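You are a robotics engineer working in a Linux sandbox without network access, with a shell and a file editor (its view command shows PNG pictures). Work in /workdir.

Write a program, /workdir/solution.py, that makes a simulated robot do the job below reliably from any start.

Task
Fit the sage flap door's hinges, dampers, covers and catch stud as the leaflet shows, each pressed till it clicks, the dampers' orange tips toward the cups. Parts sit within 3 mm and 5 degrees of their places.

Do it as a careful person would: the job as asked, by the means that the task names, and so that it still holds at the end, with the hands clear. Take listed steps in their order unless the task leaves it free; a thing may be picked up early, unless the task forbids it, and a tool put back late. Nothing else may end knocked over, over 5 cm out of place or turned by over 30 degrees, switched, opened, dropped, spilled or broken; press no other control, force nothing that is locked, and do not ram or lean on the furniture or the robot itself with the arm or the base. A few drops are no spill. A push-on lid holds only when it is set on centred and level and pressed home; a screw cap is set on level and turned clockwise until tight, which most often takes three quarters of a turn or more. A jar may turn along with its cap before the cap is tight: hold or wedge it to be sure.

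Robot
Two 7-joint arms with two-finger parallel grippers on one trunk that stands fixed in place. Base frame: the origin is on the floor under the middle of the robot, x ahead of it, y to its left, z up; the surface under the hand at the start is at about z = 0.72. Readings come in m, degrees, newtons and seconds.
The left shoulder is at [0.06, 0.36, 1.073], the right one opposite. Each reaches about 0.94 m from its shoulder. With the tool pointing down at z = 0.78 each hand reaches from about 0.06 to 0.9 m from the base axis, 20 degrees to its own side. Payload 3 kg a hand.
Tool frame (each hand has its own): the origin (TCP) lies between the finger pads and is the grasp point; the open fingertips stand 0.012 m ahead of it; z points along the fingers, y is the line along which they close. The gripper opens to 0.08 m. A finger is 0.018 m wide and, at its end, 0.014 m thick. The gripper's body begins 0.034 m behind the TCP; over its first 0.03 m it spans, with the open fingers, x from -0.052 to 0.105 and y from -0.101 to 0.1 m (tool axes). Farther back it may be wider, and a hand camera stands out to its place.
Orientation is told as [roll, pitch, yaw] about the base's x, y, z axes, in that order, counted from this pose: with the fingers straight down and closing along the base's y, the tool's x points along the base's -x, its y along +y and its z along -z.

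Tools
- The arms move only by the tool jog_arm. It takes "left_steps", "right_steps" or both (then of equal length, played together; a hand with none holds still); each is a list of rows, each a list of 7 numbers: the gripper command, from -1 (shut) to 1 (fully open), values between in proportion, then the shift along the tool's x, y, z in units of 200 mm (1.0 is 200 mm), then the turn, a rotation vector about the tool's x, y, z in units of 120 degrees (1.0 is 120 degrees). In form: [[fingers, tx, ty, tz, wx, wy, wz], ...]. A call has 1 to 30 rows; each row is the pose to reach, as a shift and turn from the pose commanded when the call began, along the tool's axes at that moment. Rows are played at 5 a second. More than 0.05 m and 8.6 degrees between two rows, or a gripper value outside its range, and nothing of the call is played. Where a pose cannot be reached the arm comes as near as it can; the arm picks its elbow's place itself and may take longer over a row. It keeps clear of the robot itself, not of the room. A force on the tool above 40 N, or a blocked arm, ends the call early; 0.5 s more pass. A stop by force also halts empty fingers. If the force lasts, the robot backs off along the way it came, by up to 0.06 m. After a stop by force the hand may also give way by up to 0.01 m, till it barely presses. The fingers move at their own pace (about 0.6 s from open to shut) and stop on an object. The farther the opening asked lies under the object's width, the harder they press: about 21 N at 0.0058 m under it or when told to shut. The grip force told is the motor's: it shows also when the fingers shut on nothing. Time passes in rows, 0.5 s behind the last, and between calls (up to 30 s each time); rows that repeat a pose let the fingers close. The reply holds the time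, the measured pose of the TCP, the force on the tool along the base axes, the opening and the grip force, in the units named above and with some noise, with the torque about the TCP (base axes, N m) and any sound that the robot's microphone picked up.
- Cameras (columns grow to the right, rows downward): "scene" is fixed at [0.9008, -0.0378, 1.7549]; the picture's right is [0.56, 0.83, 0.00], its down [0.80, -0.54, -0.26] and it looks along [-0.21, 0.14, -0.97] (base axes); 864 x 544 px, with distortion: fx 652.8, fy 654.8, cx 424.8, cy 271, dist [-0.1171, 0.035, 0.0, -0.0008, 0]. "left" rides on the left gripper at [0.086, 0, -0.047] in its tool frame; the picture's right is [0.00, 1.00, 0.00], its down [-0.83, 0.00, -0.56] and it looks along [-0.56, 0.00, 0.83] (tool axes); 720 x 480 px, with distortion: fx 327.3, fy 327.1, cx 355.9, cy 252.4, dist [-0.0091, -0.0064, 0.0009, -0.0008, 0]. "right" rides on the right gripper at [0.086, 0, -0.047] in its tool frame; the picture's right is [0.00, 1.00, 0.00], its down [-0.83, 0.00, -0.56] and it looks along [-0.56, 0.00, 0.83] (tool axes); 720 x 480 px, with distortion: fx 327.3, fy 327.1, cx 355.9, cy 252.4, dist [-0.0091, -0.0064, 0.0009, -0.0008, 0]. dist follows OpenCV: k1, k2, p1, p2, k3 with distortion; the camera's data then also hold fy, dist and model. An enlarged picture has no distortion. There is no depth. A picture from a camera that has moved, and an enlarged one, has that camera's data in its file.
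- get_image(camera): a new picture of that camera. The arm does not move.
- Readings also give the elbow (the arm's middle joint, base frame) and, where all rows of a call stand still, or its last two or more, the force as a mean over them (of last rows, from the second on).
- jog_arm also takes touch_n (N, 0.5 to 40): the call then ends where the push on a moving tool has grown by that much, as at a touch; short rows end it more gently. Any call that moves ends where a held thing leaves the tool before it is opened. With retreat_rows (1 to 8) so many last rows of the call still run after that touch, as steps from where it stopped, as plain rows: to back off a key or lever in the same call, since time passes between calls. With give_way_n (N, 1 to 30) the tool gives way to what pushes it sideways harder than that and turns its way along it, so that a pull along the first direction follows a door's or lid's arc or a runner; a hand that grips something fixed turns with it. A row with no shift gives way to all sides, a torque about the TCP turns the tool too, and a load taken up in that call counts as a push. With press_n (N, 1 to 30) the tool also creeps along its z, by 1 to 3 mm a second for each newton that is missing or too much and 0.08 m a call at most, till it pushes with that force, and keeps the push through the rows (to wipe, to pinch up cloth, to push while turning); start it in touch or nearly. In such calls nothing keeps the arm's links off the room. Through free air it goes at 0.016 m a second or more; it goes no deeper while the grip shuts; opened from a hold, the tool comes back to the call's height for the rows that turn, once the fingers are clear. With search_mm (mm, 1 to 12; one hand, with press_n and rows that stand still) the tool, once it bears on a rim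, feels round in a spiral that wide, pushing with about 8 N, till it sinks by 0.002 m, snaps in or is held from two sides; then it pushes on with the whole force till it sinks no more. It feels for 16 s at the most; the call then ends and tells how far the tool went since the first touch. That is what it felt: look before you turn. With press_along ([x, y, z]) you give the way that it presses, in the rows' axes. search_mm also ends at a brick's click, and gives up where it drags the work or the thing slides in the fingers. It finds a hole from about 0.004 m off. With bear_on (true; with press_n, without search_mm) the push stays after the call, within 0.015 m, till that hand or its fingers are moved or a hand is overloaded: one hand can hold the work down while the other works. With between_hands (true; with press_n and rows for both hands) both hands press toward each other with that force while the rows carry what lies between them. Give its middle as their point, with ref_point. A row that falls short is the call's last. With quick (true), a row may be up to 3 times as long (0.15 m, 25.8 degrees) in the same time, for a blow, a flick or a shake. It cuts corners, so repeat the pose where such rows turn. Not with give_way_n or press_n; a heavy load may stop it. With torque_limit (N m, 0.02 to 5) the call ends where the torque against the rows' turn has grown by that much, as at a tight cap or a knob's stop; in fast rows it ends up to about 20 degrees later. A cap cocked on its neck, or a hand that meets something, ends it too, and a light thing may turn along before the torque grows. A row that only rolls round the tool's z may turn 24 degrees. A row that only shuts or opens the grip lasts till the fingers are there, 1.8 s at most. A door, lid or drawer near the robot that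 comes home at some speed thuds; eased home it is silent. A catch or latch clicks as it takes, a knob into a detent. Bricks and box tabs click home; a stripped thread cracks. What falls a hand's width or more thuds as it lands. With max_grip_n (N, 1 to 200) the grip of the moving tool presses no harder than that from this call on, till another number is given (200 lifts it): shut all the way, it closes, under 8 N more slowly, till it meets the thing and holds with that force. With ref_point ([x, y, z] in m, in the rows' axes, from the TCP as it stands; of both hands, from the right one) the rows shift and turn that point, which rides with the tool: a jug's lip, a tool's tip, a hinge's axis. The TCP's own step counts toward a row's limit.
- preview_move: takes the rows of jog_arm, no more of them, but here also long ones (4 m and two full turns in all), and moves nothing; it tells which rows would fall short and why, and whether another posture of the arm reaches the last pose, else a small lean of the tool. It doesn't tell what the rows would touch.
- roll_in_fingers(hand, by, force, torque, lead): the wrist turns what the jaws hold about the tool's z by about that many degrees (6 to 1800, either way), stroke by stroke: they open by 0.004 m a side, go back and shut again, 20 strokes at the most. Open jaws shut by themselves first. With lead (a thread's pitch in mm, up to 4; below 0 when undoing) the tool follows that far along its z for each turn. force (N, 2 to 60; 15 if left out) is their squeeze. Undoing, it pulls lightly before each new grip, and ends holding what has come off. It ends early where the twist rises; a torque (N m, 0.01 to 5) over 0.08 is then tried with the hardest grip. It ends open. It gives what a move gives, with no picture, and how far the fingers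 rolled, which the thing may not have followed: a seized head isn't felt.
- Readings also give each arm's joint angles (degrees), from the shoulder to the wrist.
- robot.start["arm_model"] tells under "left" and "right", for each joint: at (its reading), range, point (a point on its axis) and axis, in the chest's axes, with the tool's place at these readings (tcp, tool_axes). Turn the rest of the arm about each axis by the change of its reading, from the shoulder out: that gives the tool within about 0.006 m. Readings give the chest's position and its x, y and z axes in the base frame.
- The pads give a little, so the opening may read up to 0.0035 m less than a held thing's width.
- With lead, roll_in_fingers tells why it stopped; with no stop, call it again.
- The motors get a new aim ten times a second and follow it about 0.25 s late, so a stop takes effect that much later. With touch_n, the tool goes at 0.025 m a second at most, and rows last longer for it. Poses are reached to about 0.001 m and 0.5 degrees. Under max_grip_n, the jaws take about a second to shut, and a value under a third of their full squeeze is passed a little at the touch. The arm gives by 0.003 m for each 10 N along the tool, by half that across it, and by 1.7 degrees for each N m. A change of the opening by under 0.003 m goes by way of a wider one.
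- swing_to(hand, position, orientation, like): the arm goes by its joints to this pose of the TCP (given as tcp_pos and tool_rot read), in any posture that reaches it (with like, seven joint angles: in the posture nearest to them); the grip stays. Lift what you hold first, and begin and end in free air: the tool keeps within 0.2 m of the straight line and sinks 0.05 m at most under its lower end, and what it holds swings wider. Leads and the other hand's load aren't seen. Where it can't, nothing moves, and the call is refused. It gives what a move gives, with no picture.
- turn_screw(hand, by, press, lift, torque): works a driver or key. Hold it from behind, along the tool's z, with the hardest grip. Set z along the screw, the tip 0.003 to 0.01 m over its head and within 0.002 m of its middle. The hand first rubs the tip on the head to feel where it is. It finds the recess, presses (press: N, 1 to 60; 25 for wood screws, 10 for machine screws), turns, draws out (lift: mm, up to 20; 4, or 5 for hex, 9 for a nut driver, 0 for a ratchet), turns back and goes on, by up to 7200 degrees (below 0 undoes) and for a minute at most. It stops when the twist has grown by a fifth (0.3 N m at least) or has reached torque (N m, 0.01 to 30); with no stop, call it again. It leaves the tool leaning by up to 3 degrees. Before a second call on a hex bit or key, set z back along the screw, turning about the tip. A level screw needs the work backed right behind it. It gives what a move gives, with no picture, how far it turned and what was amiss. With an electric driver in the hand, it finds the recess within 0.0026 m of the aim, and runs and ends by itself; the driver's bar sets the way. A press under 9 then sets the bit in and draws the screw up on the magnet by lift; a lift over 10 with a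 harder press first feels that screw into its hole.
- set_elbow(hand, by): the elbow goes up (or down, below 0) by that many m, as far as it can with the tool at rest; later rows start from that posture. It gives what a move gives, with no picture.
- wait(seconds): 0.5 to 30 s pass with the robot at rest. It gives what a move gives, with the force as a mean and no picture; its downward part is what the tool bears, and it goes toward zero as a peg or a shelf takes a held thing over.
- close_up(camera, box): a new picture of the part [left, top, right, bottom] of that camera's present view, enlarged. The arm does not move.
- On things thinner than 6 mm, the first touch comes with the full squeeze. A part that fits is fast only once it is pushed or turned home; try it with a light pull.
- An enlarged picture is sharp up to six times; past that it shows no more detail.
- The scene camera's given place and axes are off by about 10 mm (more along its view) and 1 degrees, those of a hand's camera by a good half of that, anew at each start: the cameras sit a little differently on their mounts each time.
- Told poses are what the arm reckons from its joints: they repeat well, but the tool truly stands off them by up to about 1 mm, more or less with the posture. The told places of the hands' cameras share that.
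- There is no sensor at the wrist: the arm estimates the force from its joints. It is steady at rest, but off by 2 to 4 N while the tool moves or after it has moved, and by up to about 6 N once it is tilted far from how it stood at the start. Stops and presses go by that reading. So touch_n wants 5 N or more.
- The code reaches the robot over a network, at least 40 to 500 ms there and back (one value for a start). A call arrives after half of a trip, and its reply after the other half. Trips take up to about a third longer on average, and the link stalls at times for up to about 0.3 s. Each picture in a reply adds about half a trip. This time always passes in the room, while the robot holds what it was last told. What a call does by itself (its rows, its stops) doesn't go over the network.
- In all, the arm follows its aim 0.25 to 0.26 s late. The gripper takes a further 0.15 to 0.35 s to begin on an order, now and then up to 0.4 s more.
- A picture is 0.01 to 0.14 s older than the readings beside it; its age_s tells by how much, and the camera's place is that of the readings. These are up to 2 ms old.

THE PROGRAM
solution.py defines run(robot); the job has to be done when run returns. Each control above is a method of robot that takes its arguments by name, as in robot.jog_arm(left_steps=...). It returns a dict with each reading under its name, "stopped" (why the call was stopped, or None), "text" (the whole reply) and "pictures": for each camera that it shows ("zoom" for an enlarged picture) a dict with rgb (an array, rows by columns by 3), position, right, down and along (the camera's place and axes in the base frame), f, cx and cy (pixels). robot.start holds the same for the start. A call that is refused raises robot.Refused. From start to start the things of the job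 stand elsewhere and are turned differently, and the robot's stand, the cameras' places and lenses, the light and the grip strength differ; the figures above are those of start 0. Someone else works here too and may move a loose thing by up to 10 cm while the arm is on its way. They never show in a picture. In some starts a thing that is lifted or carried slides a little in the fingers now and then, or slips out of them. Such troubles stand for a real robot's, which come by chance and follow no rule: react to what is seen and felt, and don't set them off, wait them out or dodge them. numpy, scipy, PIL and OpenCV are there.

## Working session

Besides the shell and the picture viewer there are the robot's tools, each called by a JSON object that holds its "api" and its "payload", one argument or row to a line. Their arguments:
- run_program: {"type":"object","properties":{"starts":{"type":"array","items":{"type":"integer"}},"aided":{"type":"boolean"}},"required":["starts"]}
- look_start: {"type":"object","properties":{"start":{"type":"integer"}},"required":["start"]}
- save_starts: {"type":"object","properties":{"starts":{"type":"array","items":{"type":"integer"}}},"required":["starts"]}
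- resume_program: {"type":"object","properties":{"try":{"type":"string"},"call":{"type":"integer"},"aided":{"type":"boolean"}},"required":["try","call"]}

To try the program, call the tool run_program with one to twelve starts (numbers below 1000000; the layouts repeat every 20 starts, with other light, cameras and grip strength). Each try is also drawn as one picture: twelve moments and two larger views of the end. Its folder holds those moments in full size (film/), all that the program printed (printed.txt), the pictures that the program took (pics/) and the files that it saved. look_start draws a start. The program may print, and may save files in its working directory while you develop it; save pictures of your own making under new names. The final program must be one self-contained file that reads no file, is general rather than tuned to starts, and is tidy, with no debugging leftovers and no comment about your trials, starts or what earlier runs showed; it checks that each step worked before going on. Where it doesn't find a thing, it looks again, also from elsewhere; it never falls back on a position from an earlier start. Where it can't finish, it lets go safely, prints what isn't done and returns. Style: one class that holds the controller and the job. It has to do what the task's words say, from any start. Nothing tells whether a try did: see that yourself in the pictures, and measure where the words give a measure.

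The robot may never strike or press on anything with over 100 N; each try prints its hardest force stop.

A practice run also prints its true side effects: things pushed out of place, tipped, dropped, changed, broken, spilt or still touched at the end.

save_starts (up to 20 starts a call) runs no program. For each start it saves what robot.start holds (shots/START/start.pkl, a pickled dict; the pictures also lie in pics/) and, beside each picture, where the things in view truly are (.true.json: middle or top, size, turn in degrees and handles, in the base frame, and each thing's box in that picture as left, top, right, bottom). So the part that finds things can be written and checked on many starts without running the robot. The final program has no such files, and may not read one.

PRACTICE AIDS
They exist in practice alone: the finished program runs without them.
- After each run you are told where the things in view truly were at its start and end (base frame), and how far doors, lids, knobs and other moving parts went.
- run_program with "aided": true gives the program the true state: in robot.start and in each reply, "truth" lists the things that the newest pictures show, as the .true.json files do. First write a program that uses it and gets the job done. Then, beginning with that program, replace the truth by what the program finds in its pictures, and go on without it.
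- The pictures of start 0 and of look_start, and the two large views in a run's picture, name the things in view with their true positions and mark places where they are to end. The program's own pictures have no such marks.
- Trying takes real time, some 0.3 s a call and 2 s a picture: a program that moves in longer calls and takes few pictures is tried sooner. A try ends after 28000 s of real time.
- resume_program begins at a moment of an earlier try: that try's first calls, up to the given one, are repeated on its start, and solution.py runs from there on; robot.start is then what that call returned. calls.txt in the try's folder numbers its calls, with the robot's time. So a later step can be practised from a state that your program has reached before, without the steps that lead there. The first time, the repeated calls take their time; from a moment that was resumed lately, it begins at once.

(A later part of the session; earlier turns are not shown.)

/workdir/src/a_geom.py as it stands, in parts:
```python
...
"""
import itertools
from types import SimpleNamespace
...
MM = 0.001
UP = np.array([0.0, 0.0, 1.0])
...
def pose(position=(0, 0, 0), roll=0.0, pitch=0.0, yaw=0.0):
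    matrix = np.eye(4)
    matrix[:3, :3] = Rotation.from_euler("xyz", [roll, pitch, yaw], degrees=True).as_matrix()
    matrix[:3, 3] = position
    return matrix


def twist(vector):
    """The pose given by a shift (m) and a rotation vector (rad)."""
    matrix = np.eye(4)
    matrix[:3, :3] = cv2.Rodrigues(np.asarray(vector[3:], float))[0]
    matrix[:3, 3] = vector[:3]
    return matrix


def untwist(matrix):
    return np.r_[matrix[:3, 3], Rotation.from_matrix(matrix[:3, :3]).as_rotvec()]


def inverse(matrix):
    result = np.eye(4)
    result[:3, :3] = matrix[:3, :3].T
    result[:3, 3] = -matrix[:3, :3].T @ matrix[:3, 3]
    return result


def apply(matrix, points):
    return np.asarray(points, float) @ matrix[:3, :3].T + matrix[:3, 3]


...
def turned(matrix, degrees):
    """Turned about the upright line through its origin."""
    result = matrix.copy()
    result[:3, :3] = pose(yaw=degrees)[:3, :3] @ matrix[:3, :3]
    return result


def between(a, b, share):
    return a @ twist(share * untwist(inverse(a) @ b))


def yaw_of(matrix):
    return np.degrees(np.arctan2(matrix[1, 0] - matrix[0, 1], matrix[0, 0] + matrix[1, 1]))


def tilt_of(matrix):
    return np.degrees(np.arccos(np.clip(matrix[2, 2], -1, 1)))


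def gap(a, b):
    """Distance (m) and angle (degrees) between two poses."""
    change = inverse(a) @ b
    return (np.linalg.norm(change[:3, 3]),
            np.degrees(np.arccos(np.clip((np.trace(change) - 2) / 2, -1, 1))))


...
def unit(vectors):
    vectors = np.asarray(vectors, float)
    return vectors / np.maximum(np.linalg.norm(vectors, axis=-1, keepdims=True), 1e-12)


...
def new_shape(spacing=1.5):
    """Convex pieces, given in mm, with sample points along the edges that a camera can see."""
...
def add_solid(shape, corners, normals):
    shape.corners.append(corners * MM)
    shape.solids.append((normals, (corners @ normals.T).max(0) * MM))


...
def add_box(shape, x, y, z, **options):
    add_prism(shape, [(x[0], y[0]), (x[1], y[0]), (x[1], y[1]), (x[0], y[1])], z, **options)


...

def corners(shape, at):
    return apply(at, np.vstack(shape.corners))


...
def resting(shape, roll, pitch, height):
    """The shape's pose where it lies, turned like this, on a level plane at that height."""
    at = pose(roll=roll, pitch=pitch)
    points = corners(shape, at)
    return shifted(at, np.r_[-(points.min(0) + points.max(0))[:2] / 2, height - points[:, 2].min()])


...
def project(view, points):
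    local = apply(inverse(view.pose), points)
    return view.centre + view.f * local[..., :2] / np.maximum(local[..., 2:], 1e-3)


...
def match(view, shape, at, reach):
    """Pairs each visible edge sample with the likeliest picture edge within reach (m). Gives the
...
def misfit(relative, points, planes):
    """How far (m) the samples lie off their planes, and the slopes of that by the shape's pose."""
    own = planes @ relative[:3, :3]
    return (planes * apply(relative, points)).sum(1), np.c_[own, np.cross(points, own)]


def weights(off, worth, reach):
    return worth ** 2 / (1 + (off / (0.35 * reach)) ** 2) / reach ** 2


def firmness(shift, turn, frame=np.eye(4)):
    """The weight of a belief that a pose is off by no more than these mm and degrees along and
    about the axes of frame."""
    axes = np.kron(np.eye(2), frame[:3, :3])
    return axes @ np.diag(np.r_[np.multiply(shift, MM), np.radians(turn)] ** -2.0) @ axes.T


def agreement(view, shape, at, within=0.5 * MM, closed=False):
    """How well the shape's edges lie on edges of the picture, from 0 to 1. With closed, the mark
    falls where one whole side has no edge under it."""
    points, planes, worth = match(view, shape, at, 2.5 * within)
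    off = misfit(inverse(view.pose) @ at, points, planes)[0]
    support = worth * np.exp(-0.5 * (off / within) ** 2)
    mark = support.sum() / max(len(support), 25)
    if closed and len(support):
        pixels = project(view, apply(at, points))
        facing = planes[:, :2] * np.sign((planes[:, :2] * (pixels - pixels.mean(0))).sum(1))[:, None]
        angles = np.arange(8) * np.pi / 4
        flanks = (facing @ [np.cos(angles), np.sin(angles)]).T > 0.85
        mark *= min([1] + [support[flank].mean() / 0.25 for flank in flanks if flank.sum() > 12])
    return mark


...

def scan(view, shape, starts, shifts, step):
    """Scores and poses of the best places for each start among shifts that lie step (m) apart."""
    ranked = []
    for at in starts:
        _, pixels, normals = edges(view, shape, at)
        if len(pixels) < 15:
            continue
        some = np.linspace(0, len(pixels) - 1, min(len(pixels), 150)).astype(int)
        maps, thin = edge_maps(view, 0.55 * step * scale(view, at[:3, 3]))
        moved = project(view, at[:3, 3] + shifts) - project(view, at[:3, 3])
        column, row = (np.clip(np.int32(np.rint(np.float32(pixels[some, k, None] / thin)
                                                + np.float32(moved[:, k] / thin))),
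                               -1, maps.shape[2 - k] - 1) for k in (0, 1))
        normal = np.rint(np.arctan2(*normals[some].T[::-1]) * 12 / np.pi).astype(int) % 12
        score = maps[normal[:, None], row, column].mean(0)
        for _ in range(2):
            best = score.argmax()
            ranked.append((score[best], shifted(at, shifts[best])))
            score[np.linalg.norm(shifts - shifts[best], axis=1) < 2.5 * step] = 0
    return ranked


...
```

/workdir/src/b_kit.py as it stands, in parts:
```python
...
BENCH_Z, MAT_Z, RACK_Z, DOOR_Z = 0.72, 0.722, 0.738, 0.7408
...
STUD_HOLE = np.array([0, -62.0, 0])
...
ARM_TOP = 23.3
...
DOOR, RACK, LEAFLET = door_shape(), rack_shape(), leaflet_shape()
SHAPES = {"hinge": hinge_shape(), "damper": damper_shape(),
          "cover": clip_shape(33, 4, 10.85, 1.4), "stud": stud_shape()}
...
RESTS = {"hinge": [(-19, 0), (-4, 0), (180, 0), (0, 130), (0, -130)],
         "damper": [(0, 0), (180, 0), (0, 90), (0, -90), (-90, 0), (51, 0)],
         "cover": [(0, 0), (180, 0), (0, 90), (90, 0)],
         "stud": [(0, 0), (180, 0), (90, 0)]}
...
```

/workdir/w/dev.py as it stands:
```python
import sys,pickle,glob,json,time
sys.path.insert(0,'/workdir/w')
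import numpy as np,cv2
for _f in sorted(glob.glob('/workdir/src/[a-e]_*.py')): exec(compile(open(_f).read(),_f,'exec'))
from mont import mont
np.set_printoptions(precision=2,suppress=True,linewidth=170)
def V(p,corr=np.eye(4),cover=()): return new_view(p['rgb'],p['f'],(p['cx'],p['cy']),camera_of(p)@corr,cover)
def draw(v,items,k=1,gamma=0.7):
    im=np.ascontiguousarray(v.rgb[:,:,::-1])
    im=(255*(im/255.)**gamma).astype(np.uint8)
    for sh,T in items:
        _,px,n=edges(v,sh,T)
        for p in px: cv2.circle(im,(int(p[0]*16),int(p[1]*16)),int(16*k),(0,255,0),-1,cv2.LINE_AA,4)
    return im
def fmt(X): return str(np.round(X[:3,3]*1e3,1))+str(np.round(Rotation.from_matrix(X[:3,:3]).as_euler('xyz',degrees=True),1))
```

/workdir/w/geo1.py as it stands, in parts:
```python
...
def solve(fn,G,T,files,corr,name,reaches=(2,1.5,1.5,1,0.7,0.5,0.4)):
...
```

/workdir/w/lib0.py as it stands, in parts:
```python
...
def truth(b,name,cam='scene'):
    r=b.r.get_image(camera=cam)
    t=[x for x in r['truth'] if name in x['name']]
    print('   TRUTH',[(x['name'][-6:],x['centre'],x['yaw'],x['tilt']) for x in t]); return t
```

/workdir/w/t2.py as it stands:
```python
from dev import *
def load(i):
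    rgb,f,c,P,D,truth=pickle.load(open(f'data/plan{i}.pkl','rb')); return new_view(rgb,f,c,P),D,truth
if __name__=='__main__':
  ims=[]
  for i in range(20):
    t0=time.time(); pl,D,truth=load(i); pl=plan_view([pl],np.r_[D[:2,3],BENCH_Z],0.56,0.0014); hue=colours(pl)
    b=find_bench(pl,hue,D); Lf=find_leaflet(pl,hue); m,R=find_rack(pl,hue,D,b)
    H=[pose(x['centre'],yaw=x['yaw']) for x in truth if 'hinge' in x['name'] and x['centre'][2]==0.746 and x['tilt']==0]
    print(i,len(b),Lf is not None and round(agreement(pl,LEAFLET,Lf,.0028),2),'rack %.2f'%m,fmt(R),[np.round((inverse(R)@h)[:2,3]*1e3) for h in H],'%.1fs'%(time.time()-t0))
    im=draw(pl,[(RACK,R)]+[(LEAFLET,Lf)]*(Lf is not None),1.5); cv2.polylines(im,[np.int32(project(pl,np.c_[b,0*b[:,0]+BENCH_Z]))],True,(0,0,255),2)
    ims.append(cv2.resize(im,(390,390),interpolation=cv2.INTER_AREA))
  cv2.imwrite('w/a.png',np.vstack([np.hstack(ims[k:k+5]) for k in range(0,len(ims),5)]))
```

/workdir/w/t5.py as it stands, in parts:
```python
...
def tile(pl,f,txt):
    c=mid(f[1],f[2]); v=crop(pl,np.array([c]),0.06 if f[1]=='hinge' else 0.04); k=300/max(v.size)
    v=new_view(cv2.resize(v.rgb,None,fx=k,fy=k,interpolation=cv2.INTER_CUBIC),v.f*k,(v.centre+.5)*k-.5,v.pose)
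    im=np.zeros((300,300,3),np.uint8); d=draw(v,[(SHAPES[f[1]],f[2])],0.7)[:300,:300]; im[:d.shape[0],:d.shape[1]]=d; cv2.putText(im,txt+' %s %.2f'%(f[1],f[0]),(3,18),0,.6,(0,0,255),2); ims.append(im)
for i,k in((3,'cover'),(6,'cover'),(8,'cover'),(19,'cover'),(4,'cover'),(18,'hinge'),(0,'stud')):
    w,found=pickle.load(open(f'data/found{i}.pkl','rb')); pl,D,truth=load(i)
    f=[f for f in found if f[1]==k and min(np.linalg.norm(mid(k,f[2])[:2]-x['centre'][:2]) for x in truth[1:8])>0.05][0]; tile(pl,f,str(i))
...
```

View /workdir/w/a.png

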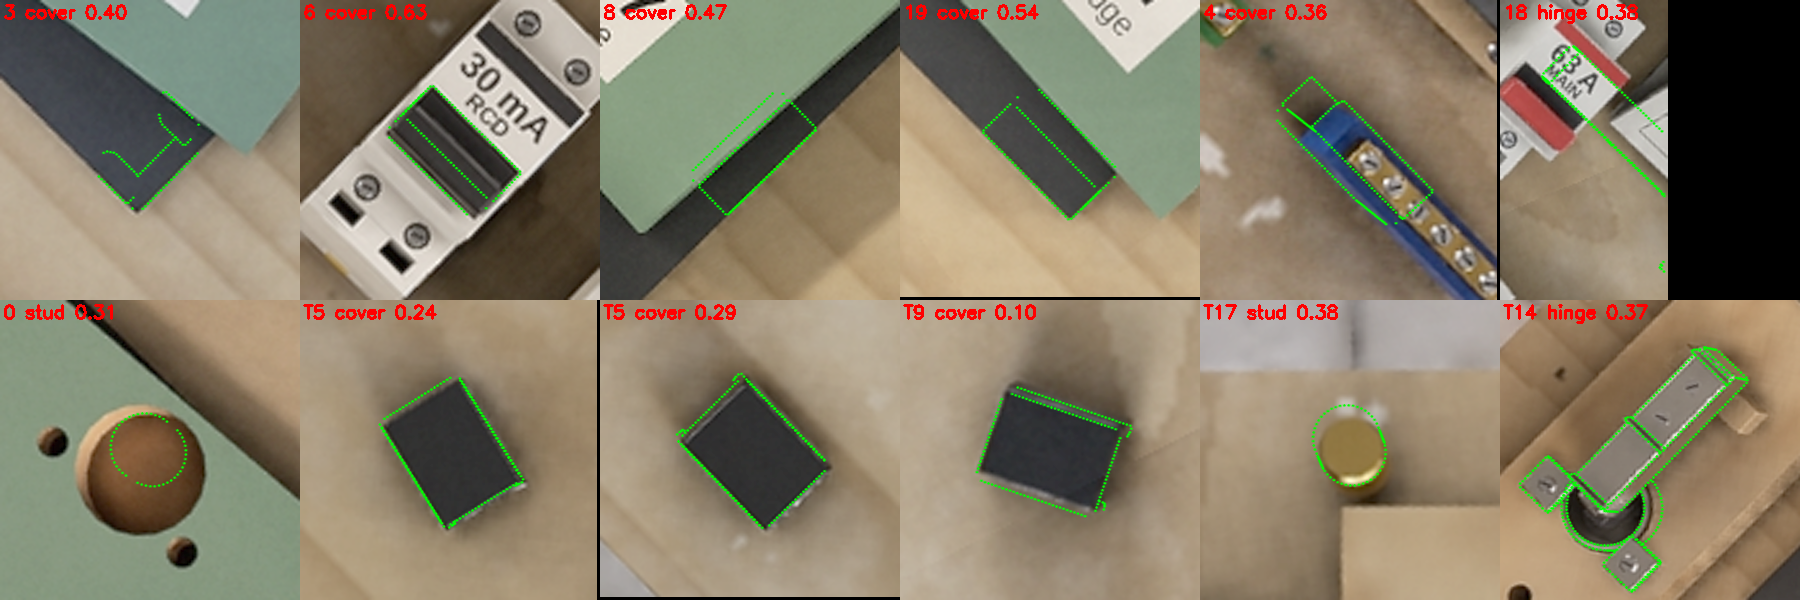

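```bash
cd /workdir; python3 - <<'E'
s=open('src/a_geom.py').read()
s=s.replace("mark *= min([1] + [support[flank].mean() / 0.25 for flank in flanks if flank.sum() > 12])","mark *= min([1] + [worth[flank].mean() / 0.3 for flank in flanks if flank.sum() > 7])")
s=s.replace('''def corners(shape, at):''','''def merged(things):
    """One shape made of these (shape, pose) pairs."""
    whole = new_shape()
    for shape, at in things:
        samples = shape.samples.copy()
        samples[:, :12] = (samples[:, :12].reshape(-1, 4, 3) @ at[:3, :3].T).reshape(-1, 12)
        samples[:, :3] += at[:3, 3]
        samples[samples[:, 14] >= 0, 14] += len(whole.solids)
        whole.samples = np.vstack([whole.samples, samples])
        for piece, (normals, _) in zip(shape.corners, shape.solids):
            add_solid(whole, apply(at, piece) / MM, normals @ at[:3, :3].T)
    return whole


def corners(shape, at):''')
s=s.replace('''def scan(view''','''def calibrated(views, seen, door, shape):
    """Makes views from a hand camera agree, given the shape's pose as each one shows it. Gives the
    correction of the camera's place and the shape's true pose."""
    told, start, correction = [view.pose for view in views], door, np.eye(4)
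    firm = np.zeros((12, 12))
    firm[:6, :6], firm[6:, 6:] = firmness((50, 50, 0.3), (0.3, 0.3, 5)), firmness([10] * 3, [1] * 3)
    for reach in np.array([3, 2, 2, 1.4, 1.4, 1]) * MM:
        matches = [match(view, shape, at, reach) for view, at in zip(views, seen)]
        for step in range(6):
            normal = firm.copy()
            pull = firm @ np.r_[untwist(inverse(start) @ door), untwist(correction)]
            for camera, (points, planes, worth) in zip(told, matches):
                relative = inverse(camera @ correction) @ door
                off, slopes = misfit(relative, points, planes)
                slopes = np.c_[slopes, -planes, np.cross(planes, apply(relative, points))]
                weight = weights(off * (step > 1), worth, reach)
                normal += slopes.T @ (slopes * weight[:, None])
                pull += slopes.T @ (weight * off)
            change = -np.linalg.solve(normal, pull)
            door, correction = door @ twist(change[:6]), correction @ twist(change[6:])
        seen = [door] * len(views)
        for view, camera in zip(views, told):
            view.pose = camera @ correction
    return correction, door


def scan(view''')
open('src/a_geom.py','w').write(s)
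s=open('src/b_kit.py').read()
s+='''
# The seats on the door in the leaflet's order, and the turns that leave a part the same.
SITES = [SimpleNamespace(name=f"{kind} {number}", kind=kind, seat=pose((cup + on_hinge) * MM))
         for kind, on_hinge in (("hinge", 0), ("damper", [0, 22.85, ARM_TOP]),
                                ("cover", [0, 56.7, ARM_TOP]))
         for number, cup in enumerate(CUPS, 1)]
SITES.append(SimpleNamespace(name="stud", kind="stud", seat=pose(STUD_HOLE * MM)))
SAME = {"hinge": [0], "damper": [0], "cover": [0, 180], "stud": range(0, 360, 30)}
'''
open('src/b_kit.py','w').write(s)
E
cat > src/d_arm.py <<'E'


# ---------------------------------------------------------------- the arms and their grasps

SHOULDERS = {"left": np.array([0.06, 0.36, 1.073]), "right": np.array([0.06, -0.36, 1.073])}
SIDE = {"left": 1, "right": -1}
DOWN = np.diag([-1.0, 1.0, -1.0, 1.0])
HAND_CAMERA = np.array([[0, -0.8269, -0.5623, 0.086], [1, 0, 0, 0],
                        [0, -0.5623, 0.8269, -0.047], [0, 0, 0, 1]])


def tool_pose(position, yaw, lean=0.0):
    """Fingers down; a lean above 0 lifts the camera's side."""
    return pose(position, 0, lean, yaw) @ DOWN


def wrist_turn(hand, degrees):
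    """The tool's turn against the arm's direction, counted the way that the wrist can make it."""
    return SIDE[hand] * ((SIDE[hand] * degrees + 225) % 360 - 225)


def strain(hand, tools):
    """The cost of reaching tool poses: near 0 where it is easy, infinite where it can't be done."""
    arm = tools[..., :3, 3] - 0.207 * tools[..., :3, 2] - SHOULDERS[hand]
    x, y, z = np.moveaxis(np.einsum("...ij,...i->...j", tools[..., :3, :3], arm), -1, 0)
    stretch = np.hypot(np.hypot(x, y) - 0.088, z)
    turn = np.abs(SIDE[hand] * wrist_turn(hand, np.degrees(np.arctan2(-y, -x))) + 45)
    across = np.linalg.norm(tools[..., :2, 3] - SHOULDERS[hand][:2] * [1, -1], axis=-1)
    cost = np.maximum(stretch - 0.66, 0) / 0.04 + np.maximum(turn - 130, 0) / 40 + stretch / 2
    return np.where((stretch < 0.703) & (stretch > 0.24) & (turn < 152) & (across > 0.27), cost, np.inf)


def straight(start, end, step):
    """Poses along the straight way, a step (m) apart at the most."""
    distance, angle = gap(start, end)
    count = int(max(distance / step, angle / 7)) + 1
    return [between(start, end, (k + 1) / count) for k in range(count)]


def swing(hand, start, end):
    """Poses along a way round the shoulder on which the wrist stays within its range."""
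    def polar(tool):
        x, y, z = tool[:3, 3] - SHOULDERS[hand]
        bearing = np.degrees(np.arctan2(y, x))
        local = pose(yaw=-bearing) @ tool @ DOWN
        lean = unit(np.cross(UP, local[:3, 2])) * np.radians(tilt_of(local))
        turn = wrist_turn(hand, yaw_of(twist(np.r_[0, 0, 0, -lean]) @ local))
        return np.r_[bearing, np.hypot(x, y), z, turn, lean]

    def tool_at(bearing, radius, z, turn, *lean):
        return (pose(SHOULDERS[hand], yaw=bearing) @ twist([radius, 0, z, *lean])
                @ pose(yaw=turn) @ DOWN)

    ends = polar(start), polar(end)
    ends[1][0] = ends[0][0] + (ends[1][0] - ends[0][0] + 180) % 360 - 180
    fine = [tool_at(*values) for values in np.linspace(*ends, 9)]
    rows = 8 * max(max(np.divide(gap(a, b), (0.04, 7))) for a, b in zip(fine, fine[1:]))
    return [tool_at(*values) for values in np.linspace(*ends, int(rows) + 2)[1:]]


def finger_shape(opening):
    """Both fingers, in the tool's frame."""
    shape, inner = new_shape(), opening / MM / 2
    for side in (-1, 1):
        add_box(shape, (-9.5, 9.5), (side * (inner - 0.6), side * (inner + 15)), (-10, 12.5), edges=False)
        add_box(shape, (-11, 11), (side * inner, side * (inner + 27)), (-34, -8), edges=False)
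    return shape


@functools.cache
def hand_points(opening):
    """Points on the underside of the fingers and the gripper's body, in the tool's frame."""
    def lattice(x, y, z, spacing):
        return list(itertools.product(*(np.linspace(a, b, int(np.ceil((b - a) / spacing)) + 1)
                                        for a, b in (x, y, z))))

    finger = (lattice((-9, 9), (0, 14), (12, 12), 3.5) + lattice((-9, 9), (0, 15), (0, 0), 4)
              + lattice((-10, 10), (0, 20), (-10, -10), 4) + lattice((-11, 11), (0, 27), (-22, -22), 5))
    finger = np.array(finger) * MM + [0, opening / 2, 0]
    body = lattice((-52, 105), (-101, 101), (-34, -34), 7) + lattice((-52, 105), (-101, 101), (-64, -64), 40)
    return np.vstack([finger, finger * [1, -1, 1], np.array(body) * MM])


def grasps_of(spots, spins, width, fits=True):
    """Grasps from above in a part's frame; spots hold y and z (mm) of the TCP and a cost. Only
    those with fits leave the part free to be pressed in."""
    return [SimpleNamespace(
        tool=tool_pose(np.array([0, y, z + abs(lean) / 8.5]) * MM, spin, lean), width=width * MM,
        opening=(width + slack) * MM, fits=fits, cost=cost + abs(lean) / 40 + 0.7 * (slack < 12))
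        for (y, z, cost), spin, lean, slack
        in itertools.product(spots, spins, (0, 10, -10, 20, -20), (12, 6))]


GRASPS = {
    "hinge": (grasps_of([(16, 21, 0), (16, 25, 0.6)], (90, -90), 17.8)
              + grasps_of([(28, 23, 0.8), (50, 24, 1.2)], (90, -90), 17.8, fits=False)),
    "damper": (grasps_of([(0, 10, 0), (0, 15, 0.6)], (90, -90), 24.3)
               + grasps_of([(-6, 13, 1.5)], (0, 180), 39.1, fits=False)),
    "cover": (grasps_of([(0, 5, 0), (0, 8.5, 0.6)], (90, -90), 24.3)
              + grasps_of([(0, 8.5, 1.5)], (0, 180), 33, fits=False)),
    "stud": grasps_of([(0, 13, 0)], range(0, 360, 15), 18)}

# To slide the door, one hand pinches the wall behind a cup hole and the other forks a corner.
PINCHES = [SimpleNamespace(tool=tool_pose((cup + [0, 18.25, 4]) * MM, spin, lean), opening=0.014,
                           closed=0.0, cost=lean / 20)
           for cup in CUPS for spin in (0, 180) for lean in (0, 10)]
FORKS = [SimpleNamespace(tool=tool_pose(np.array([x * 173.6, y * 83.6, -1]) * MM, x * y * 45 + spin),
                         opening=0.048, closed=0.038, cost=0.0)
         for x in (-1, 1) for y in (-1, 1) for spin in (0, 180)]
E
sed -i 's/^import itertools/import functools\nimport itertools/' src/a_geom.py
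cat > src/e_plan.py <<'E'


# ---------------------------------------------------------------- planning
# A world holds the poses of door, rack and leaflet, the rims of the bench and of the clutter on
# it, the loose parts and the sites that are done.

CELL, MAP_CORNER, MAP_SIZE = 1.5 * MM, np.array([0.0, -0.9]), (900, 1200)


def fixtures(world):
    return [(shape, at) for shape, at in ((RACK, world.rack), (LEAFLET, world.leaflet))
            if at is not None]


def door_with(door, sites):
    return [(DOOR, door)] + [(SHAPES[site.kind], door @ site.seat) for site in sites]


def loose_things(parts, but=None):
    return [(SHAPES[part.kind], part.at) for part in parts if part is not but]


def open_sites(world, kind=None):
    return [site for site in SITES if kind in (None, site.kind)
            and not any(site is done for done in world.done)]


def on_door(world, part):
    x, y, z = apply(inverse(world.door), corners(SHAPES[part.kind], part.at).mean(0))
    return abs(x) < 0.18 and abs(y) < 0.09 and z > 0


def relief_of(world, things):
    """Maps of the height of the fixtures and these things, with wide and narrow margins."""
    heights = np.full(MAP_SIZE, BENCH_Z, np.float32)
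    for rim in world.clutter:
        cv2.fillConvexPoly(heights, np.int32((rim - MAP_CORNER) / CELL)[:, ::-1].copy(), BENCH_Z + 0.09)
    for shape, at in fixtures(world) + things:
        for piece, (normals, offsets) in zip(shape.corners, shape.solids):
            points, normals = apply(at, piece), normals @ at[:3, :3].T
            cells = np.clip(np.int32(np.rint((points[:, :2] - MAP_CORNER) / CELL)), 0,
                            np.subtract(MAP_SIZE, 1))
            low, high = cells.min(0), cells.max(0) + 1
            mask = cv2.fillConvexPoly(np.zeros(high - low, np.uint8),
                                      cv2.convexHull((cells - low)[:, ::-1].copy()), 1)
            rows, columns = np.nonzero(mask) + low[:, None]
            places = np.c_[rows, columns] * CELL + MAP_CORNER
            top = np.full(len(places), points[:, 2].max())
            for normal, offset in zip(normals, offsets + normals @ at[:3, 3]):
                if normal[2] > 0.5:
                    top = np.minimum(top, (offset - places @ normal[:2]) / normal[2])
            heights[rows, columns] = np.maximum(heights[rows, columns], top)
    return [cv2.dilate(heights, cv2.getStructuringElement(cv2.MORPH_ELLIPSE, (size, size)))
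            for size in (9, 3)]


def present_relief(world, but=None):
    return relief_of(world, door_with(world.door, world.done) + loose_things(world.loose, but))


def headroom(heights, points):
    """How far the points could sink before one of them touches."""
    cells = np.clip(np.int32((points[:, :2] - MAP_CORNER) / CELL + 0.5), 0, np.subtract(MAP_SIZE, 1))
    return (points[:, 2] - heights[cells[:, 0], cells[:, 1]]).min()


def pose_cost(relief, hand, tool, opening):
    """The cost of coming down to a tool pose; infinite if out of reach or if something is hit."""
    cost = float(strain(hand, tool))
    if cost < np.inf:
        points = apply(tool, hand_points(opening))
        for crowding, heights in zip((0, 1.2), relief):
            if headroom(heights, points) > MM:
                return cost + crowding + max(0, tilt_of(tool @ DOWN) - 20) / 10
    return np.inf


def picks(relief, kind, at, only_fitting=False):
    """The ways to take a part: cost, hand and grasp."""
    ways = [(grasp.cost + pose_cost(relief, hand, at @ grasp.tool, grasp.opening), hand, grasp)
            for hand in SHOULDERS for grasp in GRASPS[kind]
            if (grasp.fits or not only_fitting) and (at @ grasp.tool)[2, 2] < -0.8]
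    return sorted((way for way in ways if way[0] < np.inf), key=lambda way: way[0])


def best_move(relief, ways, at, targets):
    """The cheapest of the ways of taking a part that also bring it to one of the targets."""
    best = SimpleNamespace(cost=np.inf)
    for cost, hand, grasp in ways:
        for target in targets if cost < best.cost else ():
            total = (cost + pose_cost(relief, hand, target @ grasp.tool, grasp.opening)
                     + gap(at, target)[1] / 500)
            if total < best.cost:
                best = SimpleNamespace(cost=total, hand=hand, grasp=grasp, target=target)
    return best


def fitting_move(relief, kind, at, seat):
    return best_move(relief, picks(relief, kind, at, only_fitting=True), at,
                     [seat @ pose(yaw=turn) for turn in SAME[kind]])


def spare_move(world, part, ways, door, sites, keep_clear=()):
    """The cheapest move of a part to a free spot on the door, from which it can be fitted at
    these sites once the door lies at the given pose. keep_clear holds points in the door's frame."""
    shape, others = SHAPES[part.kind], loose_things(world.loose, part)
    relief = present_relief(world, part)
    later = relief_of(world, door_with(door, world.done))
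    taken = [apply(inverse(world.door), corners(*thing))[:, :2] for thing in others]
    taken += [corners(SHAPES[site.kind], site.seat)[:, :2] for site in SITES]
    taken = np.vstack(taken)
    lying = resting(shape, *RESTS[part.kind][0], 0)
    options = []
    for x, y, yaw in itertools.product(range(-150, 151, 15), range(-60, 61, 15), range(0, 360, 45)):
        spot = pose((x * MM, y * MM, 0), yaw=yaw) @ lying
        points = corners(shape, spot)
        room = np.linalg.norm(points[::3, None, :2] - taken[::3], axis=2).min()
        low = [p for p in keep_clear if p[2] < points[:, 2].max() + 4 * MM]
        if ((np.abs(points[:, :2]) < (0.172, 0.082)).all() and room > 0.024 and not
                (low and np.linalg.norm(points[::3, None, :2] - np.array(low)[:, :2], axis=2).min() < 0.015)):
            options.append((gap(world.door @ spot, part.at)[0] * 4 + max(0, 0.04 - room) * 40
                            + min(yaw, 360 - yaw) / 400, spot))
    best, tried = SimpleNamespace(cost=np.inf), 0
    for cost, spot in sorted(options, key=lambda option: option[0]):
        move = best_move(relief, ways, part.at, [world.door @ spot])
        move.cost += cost
        if move.cost < best.cost:
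            then = [fitting_move(later, part.kind, door @ spot, door @ site.seat).cost for site in sites]
            move.cost += min(then) / 2 + np.minimum(then, 10).mean() / 2
            best = min(best, move, key=lambda entry: entry.cost)
            tried += 1
        if tried > 40 and best.cost < np.inf:
            break
    return best


def site_strain(doors, sites):
    """The cost of reaching the hardest of the sites, for each pose of the door."""
    worst = np.zeros(doors.shape[:-2])
    for site in sites:
        grasps = [grasp for grasp in GRASPS[site.kind] if grasp.fits and grasp.cost <= 0.5]
        costs = [grasp.cost + strain(hand, doors @ (site.seat @ grasp.tool))
                 for hand in SHOULDERS for grasp in grasps[::1 + len(grasps) // 30]]
        worst = np.maximum(worst, np.min(costs, axis=0))
    return worst


def door_room(doors, points):
    """How far the nearest of the points lies outside the door's rim, for each pose of the door."""
    local = np.einsum("...ij,...ki->...kj", doors[..., :2, :2], points - doors[..., None, :2, 3])
    return (np.abs(local) - (0.18, 0.09)).max(-1).min(-1)


def rim_points(rim):
    rim = cv2.convexHull(np.float32(rim[:, :2]))[:, 0]
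    return np.vstack([np.linspace(a, b, int(np.linalg.norm(b - a) / 0.01) + 2)
                      for a, b in zip(rim, np.roll(rim, -1, 0))])


def door_way(start, goal):
    return np.array([start] + straight(start, goal, 0.01))


def door_holds(relief, way):
    """The cheapest pair of holds, one for each hand, that can slide the door along the way."""
    def cost(hand, hold):
        return hold.cost + max(pose_cost(relief, hand, door @ hold.tool, hold.opening)
                               for door in way[[0, len(way) // 2, -1]])

    best = np.inf, None
    for hands in itertools.permutations(SHOULDERS):
        pinches, forks = ([(cost(hand, hold), hold) for hold in holds]
                          for hand, holds in zip(hands, (PINCHES, FORKS)))
        for (first, pinch), (second, fork) in itertools.product(pinches, forks):
            apart = (way[0] @ pinch.tool - way[0] @ fork.tool)[:3, 3]
            if first + second < best[0] and np.linalg.norm(apart) > 0.28 and apart[1] * SIDE[hands[0]] > 0:
                best = first + second, dict(zip(hands, (pinch, fork)))
    return best


def door_move(world):
    """The cheapest slide of the door that brings all open sites within reach, or None."""
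    steps = np.arange(-0.16, 0.161, 0.008)
    doors = np.repeat([turned(world.door, turn) for turn in range(-28, 29, 4)], len(steps) ** 2, 0)
    doors[:, :2, 3] += np.tile(list(itertools.product(steps, steps)), (len(doors) // len(steps) ** 2, 1))
    fixed = np.vstack([rim_points(rim) for rim in
                       [corners(*thing) for thing in fixtures(world)] + world.clutter])
    margin = min(0.008, door_room(world.door, fixed) - MM)
    doors = doors[door_room(doors, fixed) > 0.008]
    costs = site_strain(doors, open_sites(world))
    doors, costs = doors[costs < 1.7], costs[costs < 1.7]
    rim = corners(DOOR, np.eye(4))[4:8]
    costs += 10 * np.linalg.norm(np.einsum("nij,kj->nki", (doors - world.door)[:, :3], np.c_[rim, [1] * 4]),
                                 axis=2).mean(1)
    for part in world.loose:
        if not on_door(world, part):
            close = door_room(doors, corners(SHAPES[part.kind], part.at)[:, :2]) < 0.025
            costs += close * (0.4 if part.kind in ("damper", "cover") else 0.8)
    relief = relief_of(world, door_with(world.door, world.done)[1:])
    for index in np.argsort(costs)[:600]:
        goal = doors[index]
        borne = [cv2.pointPolygonTest(world.bench, tuple(point[:2]), True)
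                 for point in apply(goal, [(0, 0, 0), STUD_HOLE * MM, *np.multiply(CUPS, MM)])]
        way = door_way(world.door, goal)
        if borne[0] > 0.07 and min(borne) > 0.025 and door_room(way, fixed).min() > margin:
            cost, holds = door_holds(relief, way)
            if holds:
                return SimpleNamespace(goal=goal, way=way, holds=holds)
    return None


def in_the_way(world, part, slide):
    """Whether a loose part hinders the door's slide, or would be hard to take when its turn comes."""
    door, at = (slide.goal if slide else world.door), part.at
    if slide:
        alone = relief_of(world, loose_things([part]))[0]
        riding = on_door(world, part)
        if any(headroom(alone, apply(pose_ @ hold.tool, hand_points(hold.opening))) < MM
               for hold in slide.holds.values() for pose_ in slide.way[:1 if riding else None]):
            return True
        if riding:
            at = door @ inverse(world.door) @ at
        else:
            room = door_room(slide.way, rim_points(corners(SHAPES[part.kind], at)))
            if room.min() < min(0.008, room[0] - MM):
                return True
    last = max(index for index, site in enumerate(SITES) if site.kind == part.kind)
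    later = relief_of(world, door_with(door, SITES[:last + 1]))
    if not (slide and riding) and not picks(present_relief(world, part), part.kind, part.at):
        return False
    return not picks(later, part.kind, at)
E
cat > w/t6.py <<'E'
from t2 import *
import copy
def world(i):
    w,found=pickle.load(open(f'data/found{i}.pkl','rb')); pl,D,truth=load(i); w.done=[]; w.loose=[]
    for x in truth[1:8]:
        k=[k for k in SHAPES if k in x['name']][0]; c=corners(SHAPES[k],np.eye(4)); c=(c.min(0)+c.max(0))/2
        at=pose(roll=(-x['tilt'] if k=='hinge' or x['tilt']>90 else 0),yaw=x['yaw']); at[:3,3]=np.array(x['centre'])-at[:3,:3]@c
        if k=='stud': at=pose(at[:3,3]*[1,1,0]+[0,0,.730])
        w.loose.append(SimpleNamespace(kind=k,at=at))
    return w,pl
def lean(g): return round(tilt_of(g.tool@DOWN))
ims=[]
for i in [int(a) for a in sys.argv[1:]] or range(20):
    t0=time.time(); w,pl=world(i); o=[]; slide=None; D0=w.door; P0=[(SHAPES[p.kind],p.at) for p in w.loose]
    s=float(site_strain(w.door,SITES)); o.append('%.1f'%s)
    if s==np.inf:
        slide=door_move(w)
        if slide is None: print(i,'NO SLIDE'); continue
        d=inverse(w.door)@slide.goal; o.append('slide(%d,%d,%d)'%(d[0,3]*1e3,d[1,3]*1e3,yaw_of(d))+str({h[0]:tuple(int(v) for v in g.tool[:2,3]*1e3) for h,g in slide.holds.items()}).replace(' ',''))
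    goal=slide.goal if slide else w.door
    keep=np.vstack([apply(h.tool,hand_points(h.opening)) for h in slide.holds.values()]) if slide else ()
    def aside(p,sites):
        m=spare_move(w,p,picks(present_relief(w,p),p.kind,p.at),goal,sites,keep)
        if m.cost==np.inf: o.append('FAIL-aside-'+p.kind); return False
        o.append('aside-%s%s%s'%(p.kind[0],m.hand[0].upper(),'' if m.grasp.fits else '*')); p.at=m.target; return True
    for p in w.loose:
        if in_the_way(w,p,slide): aside(p,open_sites(w,p.kind))
    if slide:
        for p in w.loose:
            if on_door(w,p): p.at=goal@inverse(w.door)@p.at
        im=draw(pl,[(DOOR,goal)]+[(SHAPES[p.kind],p.at) for p in w.loose],1.5)
        for h in slide.holds.values():
            for q in project(pl,apply(goal@h.tool,hand_points(h.opening))): cv2.circle(im,tuple(q.astype(int)),1,(0,0,255),-1)
        ims.append(cv2.resize(im[350:1350,250:1250],(480,480),interpolation=cv2.INTER_AREA)); w.door=goal; keep=()
    for site in SITES:
        for k in range(3):
            c=[(fitting_move(present_relief(w,p),p.kind,p.at,w.door@s.seat),p,s) for p in w.loose if p.kind==site.kind for s in open_sites(w,site.kind)]
            m,p,s=min(c,key=lambda e:e[0].cost)
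            if m.cost<np.inf or not aside(p,[s]): break
        w.loose=[q for q in w.loose if q is not p]; w.done.append(s)
        o.append('%s%s%s%d:%.1f'%(s.name[0],s.name[-1],m.hand[0].upper(),lean(m.grasp),m.cost) if m.cost<np.inf else 'FAIL-'+s.name)
    print(i,*o,'%.0fs'%(time.time()-t0),flush=True)
if ims:
    ims+=[0*ims[0]]*(-len(ims)%4); cv2.imwrite('w/a.png',np.vstack([np.hstack(ims[k:k+4]) for k in range(0,len(ims),4)]))
E
timeout 570 python3 w/t6.py
```

```text
(no output)
```

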